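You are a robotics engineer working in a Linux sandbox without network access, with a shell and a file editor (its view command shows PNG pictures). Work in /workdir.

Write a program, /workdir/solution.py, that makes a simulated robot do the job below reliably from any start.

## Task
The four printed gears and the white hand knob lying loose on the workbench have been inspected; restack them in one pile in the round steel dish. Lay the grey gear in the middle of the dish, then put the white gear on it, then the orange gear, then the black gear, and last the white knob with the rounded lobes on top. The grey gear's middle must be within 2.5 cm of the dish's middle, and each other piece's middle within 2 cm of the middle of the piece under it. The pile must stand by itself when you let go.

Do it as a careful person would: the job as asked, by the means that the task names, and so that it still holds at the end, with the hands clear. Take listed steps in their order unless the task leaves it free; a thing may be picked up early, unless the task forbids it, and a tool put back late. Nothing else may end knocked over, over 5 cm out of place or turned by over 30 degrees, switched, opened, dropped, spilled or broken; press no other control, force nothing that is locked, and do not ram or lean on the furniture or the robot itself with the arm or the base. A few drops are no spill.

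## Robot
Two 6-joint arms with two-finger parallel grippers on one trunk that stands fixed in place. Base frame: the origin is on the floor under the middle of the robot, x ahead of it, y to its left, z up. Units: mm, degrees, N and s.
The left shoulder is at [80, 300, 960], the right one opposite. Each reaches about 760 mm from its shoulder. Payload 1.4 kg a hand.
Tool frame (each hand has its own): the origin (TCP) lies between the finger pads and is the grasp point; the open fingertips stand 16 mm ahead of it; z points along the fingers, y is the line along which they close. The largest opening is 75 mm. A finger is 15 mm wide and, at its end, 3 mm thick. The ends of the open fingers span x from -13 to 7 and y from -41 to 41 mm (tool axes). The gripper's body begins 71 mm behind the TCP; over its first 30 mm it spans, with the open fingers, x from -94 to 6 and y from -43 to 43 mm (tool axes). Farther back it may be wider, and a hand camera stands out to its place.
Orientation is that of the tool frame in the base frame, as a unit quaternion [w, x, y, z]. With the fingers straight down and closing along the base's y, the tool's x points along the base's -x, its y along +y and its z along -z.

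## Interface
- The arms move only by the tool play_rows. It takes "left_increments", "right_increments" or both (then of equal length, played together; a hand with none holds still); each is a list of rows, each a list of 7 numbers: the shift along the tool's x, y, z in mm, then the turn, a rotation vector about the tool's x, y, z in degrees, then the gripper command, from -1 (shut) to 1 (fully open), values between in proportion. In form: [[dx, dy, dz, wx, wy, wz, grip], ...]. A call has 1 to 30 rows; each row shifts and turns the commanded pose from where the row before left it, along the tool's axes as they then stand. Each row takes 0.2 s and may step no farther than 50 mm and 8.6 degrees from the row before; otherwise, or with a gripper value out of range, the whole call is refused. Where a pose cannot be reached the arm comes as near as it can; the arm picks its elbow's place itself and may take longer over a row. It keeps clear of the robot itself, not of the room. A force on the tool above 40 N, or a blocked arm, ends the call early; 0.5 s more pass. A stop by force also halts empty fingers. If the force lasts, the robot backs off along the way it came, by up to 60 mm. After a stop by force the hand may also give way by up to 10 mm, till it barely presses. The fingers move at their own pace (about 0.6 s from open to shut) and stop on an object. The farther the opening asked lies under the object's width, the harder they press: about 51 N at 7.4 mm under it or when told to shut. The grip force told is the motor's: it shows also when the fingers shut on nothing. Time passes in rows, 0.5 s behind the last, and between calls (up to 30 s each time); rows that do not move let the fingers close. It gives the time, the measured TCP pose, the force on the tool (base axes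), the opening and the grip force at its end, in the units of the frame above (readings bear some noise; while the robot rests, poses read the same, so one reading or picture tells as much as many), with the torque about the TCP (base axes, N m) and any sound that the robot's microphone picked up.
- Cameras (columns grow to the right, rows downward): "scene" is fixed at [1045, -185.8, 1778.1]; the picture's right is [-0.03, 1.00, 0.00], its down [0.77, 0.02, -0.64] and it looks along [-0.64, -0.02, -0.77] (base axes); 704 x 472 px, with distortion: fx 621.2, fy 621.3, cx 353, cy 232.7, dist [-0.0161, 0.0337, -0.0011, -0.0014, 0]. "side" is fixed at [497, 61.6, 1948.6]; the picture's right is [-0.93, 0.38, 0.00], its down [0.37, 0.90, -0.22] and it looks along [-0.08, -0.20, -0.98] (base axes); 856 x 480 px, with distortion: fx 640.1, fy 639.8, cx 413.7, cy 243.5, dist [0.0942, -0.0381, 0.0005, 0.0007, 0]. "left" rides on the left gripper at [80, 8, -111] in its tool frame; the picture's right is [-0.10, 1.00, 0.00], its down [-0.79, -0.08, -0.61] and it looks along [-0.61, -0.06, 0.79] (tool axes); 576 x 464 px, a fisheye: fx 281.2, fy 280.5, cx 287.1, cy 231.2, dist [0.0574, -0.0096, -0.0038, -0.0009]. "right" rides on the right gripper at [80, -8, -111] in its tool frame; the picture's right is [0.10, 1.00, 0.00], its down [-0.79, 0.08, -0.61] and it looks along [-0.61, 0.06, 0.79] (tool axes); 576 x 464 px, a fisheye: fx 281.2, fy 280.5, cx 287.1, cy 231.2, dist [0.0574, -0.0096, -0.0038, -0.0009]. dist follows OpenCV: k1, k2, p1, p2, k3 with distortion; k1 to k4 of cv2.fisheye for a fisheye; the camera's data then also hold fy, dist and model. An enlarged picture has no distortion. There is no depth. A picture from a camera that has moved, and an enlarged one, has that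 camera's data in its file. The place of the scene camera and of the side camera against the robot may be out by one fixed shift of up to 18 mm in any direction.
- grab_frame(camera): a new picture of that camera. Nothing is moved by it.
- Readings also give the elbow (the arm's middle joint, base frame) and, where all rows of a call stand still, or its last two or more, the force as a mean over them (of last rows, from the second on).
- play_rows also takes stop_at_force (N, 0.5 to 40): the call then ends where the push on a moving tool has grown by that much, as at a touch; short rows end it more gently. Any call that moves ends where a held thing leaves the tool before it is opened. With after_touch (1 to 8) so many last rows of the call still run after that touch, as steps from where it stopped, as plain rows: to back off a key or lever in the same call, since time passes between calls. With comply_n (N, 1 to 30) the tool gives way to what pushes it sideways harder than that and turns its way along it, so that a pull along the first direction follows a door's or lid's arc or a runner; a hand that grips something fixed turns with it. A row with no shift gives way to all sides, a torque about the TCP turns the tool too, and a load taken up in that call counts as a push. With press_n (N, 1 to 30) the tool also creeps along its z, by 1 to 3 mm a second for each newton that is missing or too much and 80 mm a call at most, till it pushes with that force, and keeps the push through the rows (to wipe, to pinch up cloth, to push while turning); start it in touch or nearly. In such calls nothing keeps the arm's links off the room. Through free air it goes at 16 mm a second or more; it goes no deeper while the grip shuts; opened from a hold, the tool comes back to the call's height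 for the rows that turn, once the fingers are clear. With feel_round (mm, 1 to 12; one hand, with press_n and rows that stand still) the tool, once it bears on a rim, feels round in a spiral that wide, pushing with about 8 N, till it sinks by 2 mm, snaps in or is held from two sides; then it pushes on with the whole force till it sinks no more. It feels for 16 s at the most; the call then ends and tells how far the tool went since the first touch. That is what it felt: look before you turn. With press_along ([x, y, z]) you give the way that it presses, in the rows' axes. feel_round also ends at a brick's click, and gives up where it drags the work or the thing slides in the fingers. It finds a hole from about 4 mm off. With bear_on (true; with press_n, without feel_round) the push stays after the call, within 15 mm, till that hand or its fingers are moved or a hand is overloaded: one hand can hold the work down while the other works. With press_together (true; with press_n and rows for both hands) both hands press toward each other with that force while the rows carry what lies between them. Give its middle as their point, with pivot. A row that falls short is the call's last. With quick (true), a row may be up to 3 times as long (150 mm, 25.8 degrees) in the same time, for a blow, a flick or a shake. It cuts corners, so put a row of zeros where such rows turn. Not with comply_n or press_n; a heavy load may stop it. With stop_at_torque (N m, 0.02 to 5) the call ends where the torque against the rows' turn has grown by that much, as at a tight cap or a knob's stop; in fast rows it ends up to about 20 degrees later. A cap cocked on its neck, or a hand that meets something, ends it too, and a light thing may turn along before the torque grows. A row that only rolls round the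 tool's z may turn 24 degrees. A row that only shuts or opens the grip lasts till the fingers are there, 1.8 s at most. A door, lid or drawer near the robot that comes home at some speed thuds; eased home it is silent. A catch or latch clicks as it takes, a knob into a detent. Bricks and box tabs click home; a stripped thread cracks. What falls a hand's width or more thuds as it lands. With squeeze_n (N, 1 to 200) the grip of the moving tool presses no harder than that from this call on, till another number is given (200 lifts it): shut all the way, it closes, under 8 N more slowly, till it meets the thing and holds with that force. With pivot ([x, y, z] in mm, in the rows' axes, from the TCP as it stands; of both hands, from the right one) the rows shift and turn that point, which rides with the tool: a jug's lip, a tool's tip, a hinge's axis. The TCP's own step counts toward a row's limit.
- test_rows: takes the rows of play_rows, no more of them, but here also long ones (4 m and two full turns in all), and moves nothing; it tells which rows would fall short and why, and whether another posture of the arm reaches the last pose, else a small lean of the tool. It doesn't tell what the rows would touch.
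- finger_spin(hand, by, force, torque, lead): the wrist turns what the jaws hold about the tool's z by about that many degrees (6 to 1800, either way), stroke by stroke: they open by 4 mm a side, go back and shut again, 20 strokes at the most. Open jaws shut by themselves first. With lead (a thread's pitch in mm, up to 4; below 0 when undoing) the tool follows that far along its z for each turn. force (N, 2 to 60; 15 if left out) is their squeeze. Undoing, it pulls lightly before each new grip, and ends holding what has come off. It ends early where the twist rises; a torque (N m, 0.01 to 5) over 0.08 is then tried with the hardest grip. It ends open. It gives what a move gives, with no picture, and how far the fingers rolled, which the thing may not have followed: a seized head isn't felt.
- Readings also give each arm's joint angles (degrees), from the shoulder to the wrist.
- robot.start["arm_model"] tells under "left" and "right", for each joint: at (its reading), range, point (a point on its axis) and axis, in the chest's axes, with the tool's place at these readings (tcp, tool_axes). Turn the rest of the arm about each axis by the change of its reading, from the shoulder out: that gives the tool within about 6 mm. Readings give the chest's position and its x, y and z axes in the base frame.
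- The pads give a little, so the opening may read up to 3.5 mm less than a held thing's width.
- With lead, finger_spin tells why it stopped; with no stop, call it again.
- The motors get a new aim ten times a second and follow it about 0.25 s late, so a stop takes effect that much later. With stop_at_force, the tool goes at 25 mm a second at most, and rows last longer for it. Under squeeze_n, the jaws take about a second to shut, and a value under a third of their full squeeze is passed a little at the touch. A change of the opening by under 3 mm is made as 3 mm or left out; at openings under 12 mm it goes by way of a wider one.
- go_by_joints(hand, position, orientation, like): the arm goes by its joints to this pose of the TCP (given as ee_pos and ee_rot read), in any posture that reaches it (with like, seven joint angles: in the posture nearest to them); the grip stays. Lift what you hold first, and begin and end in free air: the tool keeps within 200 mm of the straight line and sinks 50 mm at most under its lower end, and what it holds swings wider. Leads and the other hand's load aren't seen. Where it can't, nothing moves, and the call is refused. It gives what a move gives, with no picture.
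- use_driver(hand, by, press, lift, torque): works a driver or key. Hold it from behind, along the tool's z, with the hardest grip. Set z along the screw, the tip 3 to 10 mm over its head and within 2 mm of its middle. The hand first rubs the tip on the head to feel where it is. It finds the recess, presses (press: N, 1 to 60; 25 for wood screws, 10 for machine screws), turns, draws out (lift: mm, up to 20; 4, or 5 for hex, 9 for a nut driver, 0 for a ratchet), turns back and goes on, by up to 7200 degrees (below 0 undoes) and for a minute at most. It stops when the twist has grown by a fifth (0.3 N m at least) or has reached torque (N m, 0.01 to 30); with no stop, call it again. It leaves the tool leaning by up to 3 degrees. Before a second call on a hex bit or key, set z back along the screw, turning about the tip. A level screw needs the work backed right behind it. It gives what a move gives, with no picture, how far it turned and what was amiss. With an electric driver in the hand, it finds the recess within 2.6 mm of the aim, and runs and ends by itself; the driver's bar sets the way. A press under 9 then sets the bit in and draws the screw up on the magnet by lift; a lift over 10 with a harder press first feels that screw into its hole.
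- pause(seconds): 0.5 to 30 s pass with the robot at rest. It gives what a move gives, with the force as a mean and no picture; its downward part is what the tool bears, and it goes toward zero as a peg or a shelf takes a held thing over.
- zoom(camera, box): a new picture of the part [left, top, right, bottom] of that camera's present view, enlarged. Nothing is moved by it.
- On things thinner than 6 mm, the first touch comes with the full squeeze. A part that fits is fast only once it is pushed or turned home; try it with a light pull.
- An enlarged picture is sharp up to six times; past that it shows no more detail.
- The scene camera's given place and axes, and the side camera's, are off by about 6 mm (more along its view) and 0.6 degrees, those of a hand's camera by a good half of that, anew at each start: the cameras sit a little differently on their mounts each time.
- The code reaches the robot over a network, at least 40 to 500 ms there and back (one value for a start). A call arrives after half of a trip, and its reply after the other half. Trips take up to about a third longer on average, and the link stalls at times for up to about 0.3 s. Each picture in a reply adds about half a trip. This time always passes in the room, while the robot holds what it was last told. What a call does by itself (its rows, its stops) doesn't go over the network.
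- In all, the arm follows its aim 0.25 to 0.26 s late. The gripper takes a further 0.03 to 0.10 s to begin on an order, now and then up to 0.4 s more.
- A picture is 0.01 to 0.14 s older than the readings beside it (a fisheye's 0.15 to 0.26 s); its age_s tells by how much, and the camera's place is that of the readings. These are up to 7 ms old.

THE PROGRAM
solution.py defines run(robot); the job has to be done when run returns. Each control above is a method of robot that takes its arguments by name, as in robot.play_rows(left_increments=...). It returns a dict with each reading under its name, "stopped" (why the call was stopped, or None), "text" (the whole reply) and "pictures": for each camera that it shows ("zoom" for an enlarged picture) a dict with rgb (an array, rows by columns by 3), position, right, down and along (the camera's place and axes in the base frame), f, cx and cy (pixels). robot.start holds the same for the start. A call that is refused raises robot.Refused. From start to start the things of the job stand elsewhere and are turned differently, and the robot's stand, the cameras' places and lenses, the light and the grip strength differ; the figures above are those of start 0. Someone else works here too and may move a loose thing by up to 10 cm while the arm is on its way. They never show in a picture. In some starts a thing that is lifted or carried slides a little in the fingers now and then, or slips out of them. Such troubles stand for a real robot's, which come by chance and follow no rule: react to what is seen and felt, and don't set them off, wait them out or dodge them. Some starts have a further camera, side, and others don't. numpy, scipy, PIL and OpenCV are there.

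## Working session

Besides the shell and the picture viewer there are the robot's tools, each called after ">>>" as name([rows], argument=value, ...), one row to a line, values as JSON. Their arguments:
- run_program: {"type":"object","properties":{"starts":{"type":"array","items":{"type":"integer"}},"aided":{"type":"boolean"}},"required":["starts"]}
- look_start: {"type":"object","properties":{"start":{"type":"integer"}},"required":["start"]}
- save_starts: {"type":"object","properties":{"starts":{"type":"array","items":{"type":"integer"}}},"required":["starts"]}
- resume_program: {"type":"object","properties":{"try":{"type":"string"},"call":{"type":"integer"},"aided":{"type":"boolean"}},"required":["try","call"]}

Start 0 reads:
clock: 0.0
left_ee_pos: [396.6, 299.4, 886.0]
left_ee_rot: [-0.001, 0.005, 1.0, 0.003]
left_ft_force: [-0.8, 0.1, -0.8]
left_moment: [-0.01, 0.0, -0.02]
left_finger_gap: 75.0
left_finger_force: 0.0
left_joint angles: [0.3, 26.7, 0.0, 93.1, 60.3, 90.4, -0.3]
left_elbow: [199.1, 298.9, 1195.9]
right_ee_pos: [306.2, -299.7, 884.2]
right_ee_rot: [0.003, -0.001, 1.0, 0.003]
right_ft_force: [0.0, -0.1, -0.2]
right_moment: [-0.02, 0.01, 0.03]
right_finger_gap: 75.0
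right_finger_force: 0.0
right_joint angles: [-0.1, 7.9, 0.0, 118.4, 53.5, 89.7, -0.2]
right_elbow: [116.0, -299.8, 1220.9]
chest position: [0.1, 0.0, 960.1]
chest axes: [[1.0, 0.0, 0.0], [0.0, 1.0, 0.0], [0.0, 0.0, 1.0]]
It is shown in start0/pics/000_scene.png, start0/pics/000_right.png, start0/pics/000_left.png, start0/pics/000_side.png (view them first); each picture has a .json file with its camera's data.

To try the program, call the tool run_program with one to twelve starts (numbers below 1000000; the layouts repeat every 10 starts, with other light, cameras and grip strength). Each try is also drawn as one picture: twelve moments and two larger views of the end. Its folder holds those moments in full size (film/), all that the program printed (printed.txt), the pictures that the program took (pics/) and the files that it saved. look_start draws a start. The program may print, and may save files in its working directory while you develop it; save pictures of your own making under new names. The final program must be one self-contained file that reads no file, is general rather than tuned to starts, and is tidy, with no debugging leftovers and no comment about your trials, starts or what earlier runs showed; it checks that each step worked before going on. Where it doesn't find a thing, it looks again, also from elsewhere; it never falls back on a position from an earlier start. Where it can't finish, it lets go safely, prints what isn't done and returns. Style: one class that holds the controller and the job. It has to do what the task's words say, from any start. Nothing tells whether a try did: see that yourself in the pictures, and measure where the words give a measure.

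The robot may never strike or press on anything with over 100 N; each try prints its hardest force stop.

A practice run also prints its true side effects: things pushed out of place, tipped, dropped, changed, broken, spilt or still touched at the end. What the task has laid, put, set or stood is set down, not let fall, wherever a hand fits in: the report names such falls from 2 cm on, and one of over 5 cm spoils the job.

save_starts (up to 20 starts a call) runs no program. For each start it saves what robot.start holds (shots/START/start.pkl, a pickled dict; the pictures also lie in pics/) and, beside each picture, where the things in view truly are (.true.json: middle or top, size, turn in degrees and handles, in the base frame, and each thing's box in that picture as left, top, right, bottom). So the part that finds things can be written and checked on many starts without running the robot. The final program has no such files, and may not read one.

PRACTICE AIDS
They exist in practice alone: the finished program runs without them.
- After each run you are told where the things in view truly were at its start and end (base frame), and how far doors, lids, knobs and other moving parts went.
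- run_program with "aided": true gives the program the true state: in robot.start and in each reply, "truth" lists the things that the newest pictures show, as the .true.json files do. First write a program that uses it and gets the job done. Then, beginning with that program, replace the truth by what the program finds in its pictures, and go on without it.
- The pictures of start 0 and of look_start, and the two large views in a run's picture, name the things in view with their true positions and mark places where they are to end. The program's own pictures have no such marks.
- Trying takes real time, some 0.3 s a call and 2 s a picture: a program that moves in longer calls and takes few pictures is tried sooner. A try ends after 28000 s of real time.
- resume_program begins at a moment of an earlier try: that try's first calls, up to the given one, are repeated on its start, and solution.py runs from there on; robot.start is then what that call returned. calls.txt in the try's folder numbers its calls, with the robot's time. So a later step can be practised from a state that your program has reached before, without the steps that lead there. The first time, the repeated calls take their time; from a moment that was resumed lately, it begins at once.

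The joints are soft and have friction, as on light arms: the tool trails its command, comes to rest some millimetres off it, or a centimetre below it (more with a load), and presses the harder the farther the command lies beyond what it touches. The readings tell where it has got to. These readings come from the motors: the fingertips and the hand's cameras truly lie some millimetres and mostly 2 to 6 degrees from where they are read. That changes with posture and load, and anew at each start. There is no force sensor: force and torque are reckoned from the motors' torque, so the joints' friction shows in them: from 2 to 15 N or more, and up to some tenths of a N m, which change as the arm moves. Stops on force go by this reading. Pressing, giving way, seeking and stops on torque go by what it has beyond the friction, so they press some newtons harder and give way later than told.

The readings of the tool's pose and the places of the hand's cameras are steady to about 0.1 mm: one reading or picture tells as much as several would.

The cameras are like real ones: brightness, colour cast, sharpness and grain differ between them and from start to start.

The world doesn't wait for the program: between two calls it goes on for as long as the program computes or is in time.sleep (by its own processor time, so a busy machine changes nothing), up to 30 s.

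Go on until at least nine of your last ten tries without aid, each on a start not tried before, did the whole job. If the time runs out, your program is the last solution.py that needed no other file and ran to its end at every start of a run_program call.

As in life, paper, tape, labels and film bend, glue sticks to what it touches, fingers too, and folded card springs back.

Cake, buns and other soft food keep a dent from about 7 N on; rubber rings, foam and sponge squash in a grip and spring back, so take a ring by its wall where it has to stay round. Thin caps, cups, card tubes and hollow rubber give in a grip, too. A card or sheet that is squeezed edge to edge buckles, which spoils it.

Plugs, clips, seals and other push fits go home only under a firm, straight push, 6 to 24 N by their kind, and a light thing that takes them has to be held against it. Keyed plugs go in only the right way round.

```bash
cd /workdir; ls -laR . | head -50; cat start0/pics/*.json; nproc; python3 -c "import cv2,scipy,numpy;print(cv2.__version__,scipy.__version__,numpy.__version__)"
```

```text
.:
total 16
drwxr-xr-x  4 agent agent 4096 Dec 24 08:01 .
drwxr-xr-x 22 root  root  4096 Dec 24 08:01 ..
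drwxr-xr-x  2 agent agent 4096 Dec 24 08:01 pics
drwxr-xr-x  3 agent agent 4096 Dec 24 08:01 start0

./pics:
total 8
drwxr-xr-x 2 agent agent 4096 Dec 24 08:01 .
drwxr-xr-x 4 agent agent 4096 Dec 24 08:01 ..

./start0:
total 12
drwxr-xr-x 3 agent agent 4096 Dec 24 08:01 .
drwxr-xr-x 4 agent agent 4096 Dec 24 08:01 ..
drwxr-xr-x 2 agent agent 4096 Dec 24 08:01 pics

./start0/pics:
total 1672
drwxr-xr-x 2 agent agent   4096 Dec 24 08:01 .
drwxr-xr-x 3 agent agent   4096 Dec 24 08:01 ..
-rw-r--r-- 1 agent agent    271 Jan  1  1970 000_left.json
-rw-r--r-- 1 agent agent 382604 Jan  1  1970 000_left.png
-rw-r--r-- 1 agent agent    273 Jan  1  1970 000_right.json
-rw-r--r-- 1 agent agent 392567 Jan  1  1970 000_right.png
-rw-r--r-- 1 agent agent    278 Jan  1  1970 000_scene.json
-rw-r--r-- 1 agent agent 389456 Jan  1  1970 000_scene.png
-rw-r--r-- 1 agent agent    272 Jan  1  1970 000_side.json
-rw-r--r-- 1 agent agent 512542 Jan  1  1970 000_side.png
{"position": [316.4, 308.5, 997.0], "right": [0.11, 0.9939, 0.0068], "down": [0.788, -0.0914, 0.6088], "along": [0.6058, -0.0616, -0.7933], "f": 281.2, "cx": 287.1, "cy": 231.2, "fy": 280.5, "dist": [0.0574, -0.0096, -0.0038, -0.0009], "model": "fisheye", "age_s": 0.179}{"position": [226.5, -308.2, 994.9], "right": [-0.0973, 0.9953, 0.0066], "down": [0.7854, 0.0727, 0.6147], "along": [0.6113, 0.065, -0.7887], "f": 281.2, "cx": 287.1, "cy": 231.2, "fy": 280.5, "dist": [0.0574, -0.0096, -0.0038, -0.0009], "model": "fisheye", "age_s": 0.209}{"position": [1045.0, -185.8, 1778.1], "right": [-0.0275, 0.9996, 0.0], "down": [0.7685, 0.0211, -0.6395], "along": [-0.6392, -0.0176, -0.7688], "f": 621.2, "cx": 353.0, "cy": 232.7, "fy": 621.3, "dist": [-0.0161, 0.0337, -0.0011, -0.0014, 0], "model": "radial", "age_s": 0.084}{"position": [497.0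, 61.6, 1948.6], "right": [-0.9268, 0.3756, 0.0], "down": [0.3666, 0.9045, -0.2178], "along": [-0.0818, -0.2018, -0.976], "f": 640.1, "cx": 413.7, "cy": 243.5, "fy": 639.8, "dist": [0.0942, -0.0381, 0.0005, 0.0007, 0], "model": "radial", "age_s": 0.104}2
4.12.0 1.16.1 2.3.5
```

View /workdir/start0/pics/000_scene.png

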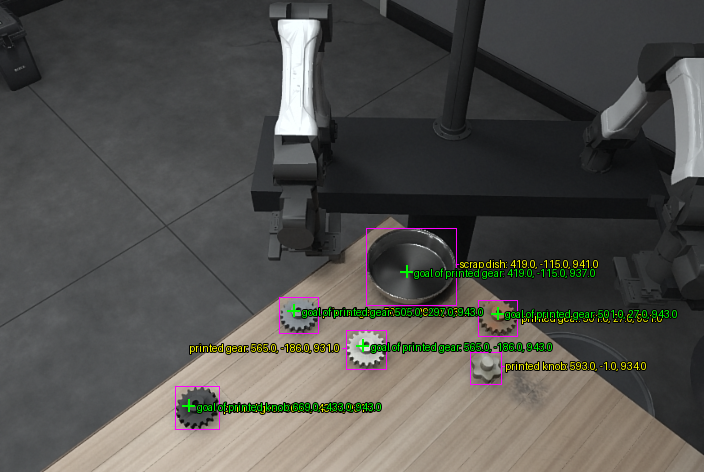

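View /workdir/start0/pics/000_side.png

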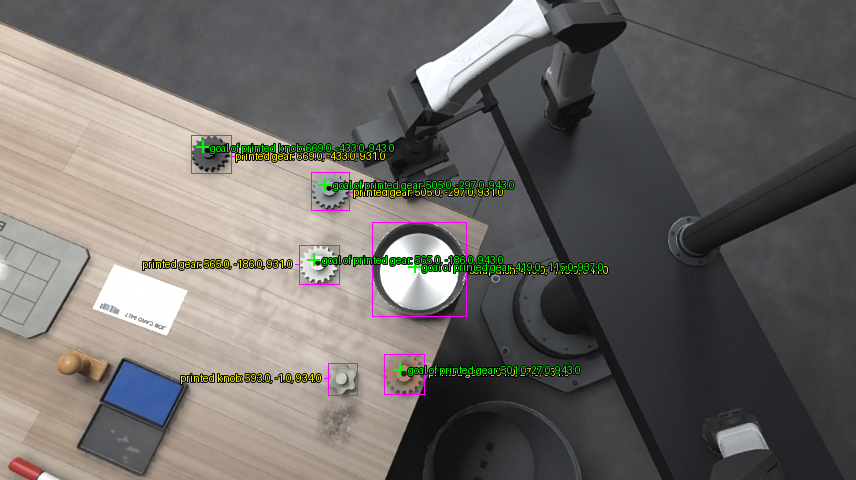

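View /workdir/start0/pics/000_left.png

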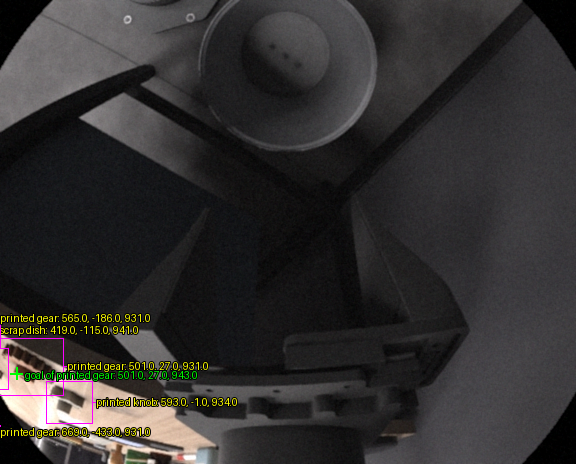

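View /workdir/start0/pics/000_right.png

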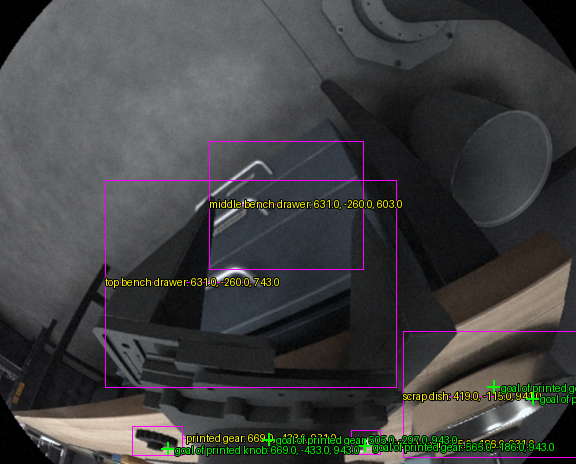

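>>> save_starts(starts=[0,1,2,3,4,5,6,7,8,9,10,11,12,13,14,15,16,17,18,19])

```text
shots/0: start.pkl, pics/000_scene.true.json, pics/000_right.true.json, pics/000_left.true.json, pics/000_side.true.json
shots/1: start.pkl, pics/000_scene.true.json, pics/000_right.true.json, pics/000_left.true.json, pics/000_side.true.json
shots/2: start.pkl, pics/000_scene.true.json, pics/000_right.true.json, pics/000_left.true.json, pics/000_side.true.json
shots/3: start.pkl, pics/000_scene.true.json, pics/000_right.true.json, pics/000_left.true.json, pics/000_side.true.json
shots/4: start.pkl, pics/000_scene.true.json, pics/000_right.true.json, pics/000_left.true.json, pics/000_side.true.json
shots/5: start.pkl, pics/000_scene.true.json, pics/000_right.true.json, pics/000_left.true.json, pics/000_side.true.json
shots/6: start.pkl, pics/000_scene.true.json, pics/000_right.true.json, pics/000_left.true.json, pics/000_side.true.json
shots/7: start.pkl, pics/000_scene.true.json, pics/000_right.true.json, pics/000_left.true.json, pics/000_side.true.json
shots/8: start.pkl, pics/000_scene.true.json, pics/000_right.true.json, pics/000_left.true.json, pics/000_side.true.json
shots/9: start.pkl, pics/000_scene.true.json, pics/000_right.true.json, pics/000_left.true.json, pics/000_side.true.json
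shots/10: start.pkl, pics/000_scene.true.json, pics/000_right.true.json, pics/000_left.true.json, pics/000_side.true.json
shots/11: start.pkl, pics/000_scene.true.json, pics/000_right.true.json, pics/000_left.true.json, pics/000_side.true.json
shots/12: start.pkl, pics/000_scene.true.json, pics/000_right.true.json, pics/000_left.true.json, pics/000_side.true.json
shots/13: start.pkl, pics/000_scene.true.json, pics/000_right.true.json, pics/000_left.true.json, pics/000_side.true.json
shots/14: start.pkl, pics/000_scene.true.json, pics/000_right.true.json, pics/000_left.true.json, pics/000_side.true.json
shots/15: start.pkl, pics/000_scene.true.json, pics/000_right.true.json, pics/000_left.true.json, pics/000_side.true.json
shots/16: start.pkl, pics/000_scene.true.json, pics/000_right.true.json, pics/000_left.true.json, pics/000_side.true.json
shots/17: start.pkl, pics/000_scene.true.json, pics/000_right.true.json, pics/000_left.true.json, pics/000_side.true.json
shots/18: start.pkl, pics/000_scene.true.json, pics/000_right.true.json, pics/000_left.true.json, pics/000_side.true.json
shots/19: start.pkl, pics/000_scene.true.json, pics/000_right.true.json, pics/000_left.true.json, pics/000_side.true.json
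```

```bash
cd /workdir; ls -R shots/0; cat shots/0/pics/000_scene.true.json; echo; cat shots/0/pics/000_side.true.json; echo; python3 -c "
import pickle
s=pickle.load(open('shots/0/start.pkl','rb'))
for k,v in s.items():
    if k=='pictures':
        for c,p in v.items(): print(c,{a:(b if a!='rgb' else b.shape) for a,b in p.items()})
    else: print(repr(k),v)
"
```

```text
shots/0:
pics
start.pkl

shots/0/pics:
000_left.json
000_left.png
000_left.true.json
000_right.json
000_right.png
000_right.true.json
000_scene.json
000_scene.png
000_scene.true.json
000_side.json
000_side.png
000_side.true.json
{"time_s": 0.0, "things": [{"name": "printed gear", "centre": [505.0, -297.0, 931.0], "size": [59.0, 60.0, 22.0], "yaw": -49.0, "tilt": 0, "foot_top_z": [920.0, 942.0], "box": [279, 297, 318, 333]}, {"name": "scrap dish", "centre": [419.0, -115.0, 941.0], "size": [150.0, 146.0, 42.0], "yaw": 35.0, "tilt": 0, "foot_top_z": [920.0, 962.0], "box": [366, 228, 456, 305]}, {"name": "printed gear", "centre": [565.0, -186.0, 931.0], "size": [59.0, 60.0, 22.0], "yaw": -4.0, "tilt": 0, "foot_top_z": [920.0, 942.0], "box": [346, 330, 386, 369]}, {"name": "printed gear", "centre": [501.0, 27.0, 931.0], "size": [59.0, 60.0, 22.0], "yaw": -47.0, "tilt": 0, "foot_top_z": [920.0, 942.0], "box": [478, 300, 517, 336]}, {"name": "printed gear", "centre": [669.0, -433.0, 931.0], "size": [59.0, 60.0, 22.0], "yaw": 29.0, "tilt": 0, "foot_top_z": [920.0, 942.0], "box": [175, 386, 219, 429]}, {"name": "printed knob", "centre": [593.0, -1.0, 934.0], "size": [48.0, 43.0, 28.0], "yaw": -57.0, "tilt": 0, "foot_top_z": [920.0, 948.0], "box": [470, 352, 501, 384]}, {"name": "top bench drawer", "centre": [631.0, -260.0, 743.0], "handles": [[497.0, -394.0, 785.0]], "moves": "slides", "axis": [-0.71, -0.71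, 0.0], "now": 0.0, "shut_open": [0.0, 380.0]}, {"name": "middle bench drawer", "centre": [631.0, -260.0, 603.0], "handles": [[497.0, -394.0, 645.0]], "moves": "slides", "axis": [-0.71, -0.71, 0.0], "now": 0.0, "shut_open": [0.0, 380.0]}]}
{"time_s": 0.0, "things": [{"name": "printed gear", "centre": [505.0, -297.0, 931.0], "size": [59.0, 60.0, 22.0], "yaw": -49.0, "tilt": 0, "foot_top_z": [920.0, 942.0], "box": [311, 172, 349, 210]}, {"name": "scrap dish", "centre": [419.0, -115.0, 941.0], "size": [150.0, 146.0, 42.0], "yaw": 35.0, "tilt": 0, "foot_top_z": [920.0, 962.0], "box": [372, 222, 466, 316]}, {"name": "printed gear", "centre": [565.0, -186.0, 931.0], "size": [59.0, 60.0, 22.0], "yaw": -4.0, "tilt": 0, "foot_top_z": [920.0, 942.0], "box": [299, 245, 339, 284]}, {"name": "printed gear", "centre": [501.0, 27.0, 931.0], "size": [59.0, 60.0, 22.0], "yaw": -47.0, "tilt": 0, "foot_top_z": [920.0, 942.0], "box": [384, 354, 424, 394]}, {"name": "printed gear", "centre": [669.0, -433.0, 931.0], "size": [59.0, 60.0, 22.0], "yaw": 29.0, "tilt": 0, "foot_top_z": [920.0, 942.0], "box": [191, 135, 231, 173]}, {"name": "printed knob", "centre": [593.0, -1.0, 934.0], "size": [48.0, 43.0, 28.0], "yaw": -57.0, "tilt": 0, "foot_top_z": [920.0, 948.0], "box": [328, 363, 357, 395]}, {"name": "top bench drawer", "centre": [631.0, -260.0, 743.0], "handles": [[497.0, -394.0, 785.0]], "moves": "slides", "axis": [-0.71, -0.71, 0.0], "now": 0.0, "shut_open": [0.0, 380.0]}, {"name": "middle bench drawer", "centre": [631.0, -260.0, 603.0], "handles": [[497.0, -394.0, 645.0]], "moves": "slides", "axis": [-0.71, -0.71, 0.0], "now": 0.0, "shut_open": [0.0, 380.0]}]}
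'stopped' None
'text' clock: 0.0
left_ee_pos: [396.6, 299.4, 886.0]
left_ee_rot: [-0.001, 0.005, 1.0, 0.003]
left_ft_force: [-0.8, 0.1, -0.8]
left_moment: [-0.01, 0.0, -0.02]
left_finger_gap: 75.0
left_finger_force: 0.0
left_joint angles: [0.3, 26.7, 0.0, 93.1, 60.3, 90.4, -0.3]
left_elbow: [199.1, 298.9, 1195.9]
right_ee_pos: [306.2, -299.7, 884.2]
right_ee_rot: [0.003, -0.001, 1.0, 0.003]
right_ft_force: [0.0, -0.1, -0.2]
right_moment: [-0.02, 0.01, 0.03]
right_finger_gap: 75.0
right_finger_force: 0.0
right_joint angles: [-0.1, 7.9, 0.0, 118.4, 53.5, 89.7, -0.2]
right_elbow: [116.0, -299.8, 1220.9]
chest position: [0.1, 0.0, 960.1]
chest axes: [[1.0, 0.0, 0.0], [0.0, 1.0, 0.0], [0.0, 0.0, 1.0]]
'clock' 0.0
'left_ee_pos' [396.6, 299.4, 886.0]
'left_ee_rot' [-0.001, 0.005, 1.0, 0.003]
'left_ft_force' [-0.8, 0.1, -0.8]
'left_moment' [-0.01, 0.0, -0.02]
'left_finger_gap' 75.0
'left_finger_force' 0.0
'left_joint angles' [0.3, 26.7, 0.0, 93.1, 60.3, 90.4, -0.3]
'left_elbow' [199.1, 298.9, 1195.9]
'right_ee_pos' [306.2, -299.7, 884.2]
'right_ee_rot' [0.003, -0.001, 1.0, 0.003]
'right_ft_force' [0.0, -0.1, -0.2]
'right_moment' [-0.02, 0.01, 0.03]
'right_finger_gap' 75.0
'right_finger_force' 0.0
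'right_joint angles' [-0.1, 7.9, 0.0, 118.4, 53.5, 89.7, -0.2]
'right_elbow' [116.0, -299.8, 1220.9]
'chest position' [0.1, 0.0, 960.1]
'chest axes' [[1.0, 0.0, 0.0], [0.0, 1.0, 0.0], [0.0, 0.0, 1.0]]
scene {'position': array([1045. , -185.8, 1778.1]), 'right': array([-0.0275,  0.9996,  0.    ]), 'down': array([ 0.7685,  0.0211, -0.6395]), 'along': array([-0.6392, -0.0176, -0.7688]), 'f': 621.2, 'cx': 353.0, 'cy': 232.7, 'fy': 621.3, 'dist': array([-0.0161,  0.0337, -0.0011, -0.0014,  0.    ]), 'model': 'radial', 'age_s': 0.084, 'rgb': (472, 704, 3)}
right {'position': array([ 226.5, -308.2,  994.9]), 'right': array([-0.0973,  0.9953,  0.0066]), 'down': array([0.7854, 0.0727, 0.6147]), 'along': array([ 0.6113,  0.065 , -0.7887]), 'f': 281.2, 'cx': 287.1, 'cy': 231.2, 'fy': 280.5, 'dist': array([ 0.0574, -0.0096, -0.0038, -0.0009]), 'model': 'fisheye', 'age_s': 0.209, 'rgb': (464, 576, 3)}
left {'position': array([316.4, 308.5, 997. ]), 'right': array([0.11  , 0.9939, 0.0068]), 'down': array([ 0.788 , -0.0914,  0.6088]), 'along': array([ 0.6058, -0.0616, -0.7933]), 'f': 281.2, 'cx': 287.1, 'cy': 231.2, 'fy': 280.5, 'dist': array([ 0.0574, -0.0096, -0.0038, -0.0009]), 'model': 'fisheye', 'age_s': 0.179, 'rgb': (464, 576, 3)}
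side {'position': array([ 497. ,   61.6, 1948.6]), 'right': array([-0.9268,  0.3756,  0.    ]), 'down': array([ 0.3666,  0.9045, -0.2178]), 'along': array([-0.0818, -0.2018, -0.976 ]), 'f': 640.1, 'cx': 413.7, 'cy': 243.5, 'fy': 639.8, 'dist': array([ 0.0942, -0.0381,  0.0005,  0.0007,  0.    ]), 'model': 'radial', 'age_s': 0.104, 'rgb': (480, 856, 3)}
'arm_model' {'left': {'at': [0.3, 26.69, 0.0, 93.11, 60.27, 90.36, -0.31], 'range': [[-148.0, 173.0], [-88.0, 118.0], [0.0, 0.0], [2.0, 175.0], [-88.0, 88.0], [2.0, 178.0], [-118.0, 118.0]], 'point': [[60.0, 300.0, -40.9], [80.0, 299.9, 0.0], [80.0, 299.9, 0.0], [198.6, 299.3, 235.9], [441.0, 298.0, 166.2], [480.4, 297.8, 92.1], [440.9, 298.3, 56.9]], 'axis': [[0.0, 0.0, -1.0], [0.0052, 1.0, 0.0], [0.0, 0.0, 0.0], [0.0052, 1.0, 0.0], [0.0052, 1.0, 0.0], [1.0, -0.0052, -0.0012], [0.0012, -0.0064, 1.0]], 'slides': [False, False, False, False, False, False, False], 'tcp': [396.7, 299.6, -74.1], 'tool_axes': [[-0.9999, 0.0106, 0.0012], [0.0106, 0.9999, 0.0064], [-0.0012, 0.0064, -1.0]]}, 'right': {'at': [-0.07, 7.89, 0.0, 118.37, 53.47, 89.67, -0.17], 'range': [[-148.0, 173.0], [-88.0, 118.0], [0.0, 0.0], [2.0, 175.0], [-88.0, 88.0], [2.0, 178.0], [-118.0, 118.0]], 'point': [[60.0, -300.0, -40.9], [80.0, -300.0, 0.0], [80.0, -300.0, 0.0], [116.3, -300.0, 261.5], [349.3, -300.3, 165.0], [389.1, -300.4, 91.2], [349.8, -300.1, 55.7]], 'axis': [[0.0, 0.0, 1.0], [0.0012, 1.0, 0.0], [0.0, 0.0, 0.0], [0.0012, 1.0, 0.0], [0.0012, 1.0, 0.0], [-1.0, 0.0012, -0.0047], [0.0047, 0.0058, -1.0]], 'slides': [False, False, False, False, False, False, False], 'tcp': [306.4, -299.5, -75.5], 'tool_axes': [[-1.0, -0.0017, -0.0047], [-0.0017, 1.0, 0.0058], [0.0047, 0.0058, -1.0]]}}
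```

```bash
cd /workdir; mkdir -p v; python3 -c "
import pickle,numpy as np,cv2
for n,rg in enumerate([range(0,6),range(6,12),range(12,18)]):
  ims=[]
  for i in rg:
    s=pickle.load(open(f'shots/{i}/start.pkl','rb'))
    im=s['pictures']['scene']['rgb'][:,:,::-1].copy()
    print(i,im.shape,list(s['pictures']),{a:b for a,b in s['pictures']['scene'].items() if a in ('position','along','f')},s['left_ee_pos'],s['right_ee_pos'],s['chest position'])
    im=cv2.resize(im,(704,472));cv2.putText(im,str(i),(5,25),0,1,(0,255,255),2);ims.append(im)
  cv2.imwrite(f'v/sc{n}.png',np.vstack([np.hstack(ims[j:j+2]) for j in (0,2,4)]))
"
```

```text
0 (472, 704, 3) ['scene', 'right', 'left', 'side'] {'position': array([1045. , -185.8, 1778.1]), 'along': array([-0.6392, -0.0176, -0.7688]), 'f': 621.2} [396.6, 299.4, 886.0] [306.2, -299.7, 884.2] [0.1, 0.0, 960.1]
1 (472, 704, 3) ['scene', 'right', 'left', 'side'] {'position': array([ 258.2, -542.7, 1584.3]), 'along': array([ 0.2189,  0.674 , -0.7055]), 'f': 429.8} [397.4, 300.4, 885.3] [398.9, -298.0, 884.4] [-0.1, -0.1, 960.2]
2 (472, 704, 3) ['scene', 'right', 'left', 'side'] {'position': array([ 999.4,  -78.6, 1791.2]), 'along': array([-0.6206, -0.1233, -0.7744]), 'f': 621.2} [397.4, 302.1, 885.8] [292.5, -377.6, 884.5] [0.1, 0.1, 959.8]
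3 (472, 704, 3) ['scene', 'right', 'left', 'side'] {'position': array([1120.5, -205.6, 1573. ]), 'along': array([-0.6522,  0.4688, -0.5956]), 'f': 621.2} [236.7, 463.0, 1034.6] [396.3, -300.8, 884.1] [-0.0, -0.1, 960.1]
4 (472, 704, 3) ['scene', 'right', 'left', 'side'] {'position': array([ 821.7, -644.9, 1721.3]), 'along': array([-0.3826,  0.4962, -0.7794]), 'f': 503.8} [394.5, 299.6, 889.2] [293.2, -375.9, 884.2] [0.2, -0.1, 960.0]
5 (472, 704, 3) ['scene', 'right', 'left', 'side'] {'position': array([ 944. , -767.2, 1542.5]), 'along': array([-0.522 ,  0.6128, -0.5933]), 'f': 545.7} [396.8, 299.9, 884.3] [290.0, -376.9, 884.7] [-0.0, 0.0, 960.1]
6 (472, 704, 3) ['scene', 'right', 'left', 'side'] {'position': array([ 319.6,  507.6, 1691. ]), 'along': array([ 0.0595, -0.6174, -0.7844]), 'f': 425.7} [397.8, 303.0, 885.7] [289.8, -376.1, 884.7] [-0.1, 0.0, 960.0]
7 (472, 704, 3) ['scene', 'right', 'left', 'side'] {'position': array([ 818.8, -602.6, 1753. ]), 'along': array([-0.3253,  0.4749, -0.8177]), 'f': 492.4} [399.0, 299.9, 889.2] [305.6, -299.2, 884.5] [-0.0, -0.0, 959.9]
8 (472, 704, 3) ['scene', 'right', 'left', 'side'] {'position': array([ 980. ,  114.4, 1754.2]), 'along': array([-0.5504, -0.2899, -0.7829]), 'f': 621.2} [397.5, 299.7, 885.3] [306.0, -300.4, 884.4] [-0.1, 0.0, 959.9]
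9 (472, 704, 3) ['scene', 'right', 'left', 'side'] {'position': array([ 303. , -872.3, 1616.9]), 'along': array([ 0.1513,  0.7583, -0.6342]), 'f': 617.5} [397.1, 302.9, 885.8] [292.1, -378.3, 884.6] [-0.0, -0.0, 960.0]
10 (472, 704, 3) ['scene', 'right', 'left', 'side'] {'position': array([ 834. , -663.8, 1716.8]), 'along': array([-0.3708,  0.5122, -0.7747]), 'f': 462.9} [396.1, 302.6, 886.0] [306.2, -299.8, 884.2] [0.1, -0.0, 960.0]
11 (472, 704, 3) ['scene', 'right', 'left', 'side'] {'position': array([ 569.1, -631.6, 1539.2]), 'along': array([-0.1484,  0.7761, -0.613 ]), 'f': 566.2} [397.4, 300.5, 886.3] [399.2, -297.4, 884.1] [0.1, -0.0, 960.1]
12 (472, 704, 3) ['scene', 'right', 'left', 'side'] {'position': array([1208.6, -195.5, 1569.4]), 'along': array([-0.8249, -0.0238, -0.5647]), 'f': 621.2} [397.5, 298.7, 885.9] [291.8, -379.3, 884.9] [0.1, -0.2, 959.9]
13 (472, 704, 3) ['scene', 'right', 'left', 'side'] {'position': array([ 305.7,  827.1, 1751.3]), 'along': array([ 0.1795, -0.5837, -0.7919]), 'f': 621.2} [237.1, 462.9, 1034.4] [396.7, -300.2, 884.1] [-0.2, 0.1, 960.1]
14 (472, 704, 3) ['scene', 'right', 'left', 'side'] {'position': array([ 252.2,  446.1, 1723.9]), 'along': array([ 0.1346, -0.5633, -0.8152]), 'f': 428.4} [395.3, 299.6, 888.8] [292.5, -378.1, 884.7] [0.1, -0.0, 960.1]
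15 (472, 704, 3) ['scene', 'right', 'left', 'side'] {'position': array([ 256. ,  712.4, 1963. ]), 'along': array([ 0.0796, -0.6274, -0.7746]), 'f': 587.2} [397.0, 297.5, 884.7] [291.5, -377.3, 884.2] [0.0, -0.1, 960.0]
16 (472, 704, 3) ['scene', 'right', 'left', 'side'] {'position': array([ 983.7,   67.3, 1795.5]), 'along': array([-0.5503, -0.2931, -0.7818]), 'f': 621.2} [398.0, 302.8, 885.7] [293.3, -375.2, 884.2] [0.0, -0.0, 960.1]
17 (472, 704, 3) ['scene', 'right', 'left', 'side'] {'position': array([1232.5, -357.1, 1507.5]), 'along': array([-0.7954,  0.2534, -0.5505]), 'f': 621.2} [399.0, 299.6, 889.0] [305.4, -299.5, 884.2] [0.1, 0.2, 960.1]
```

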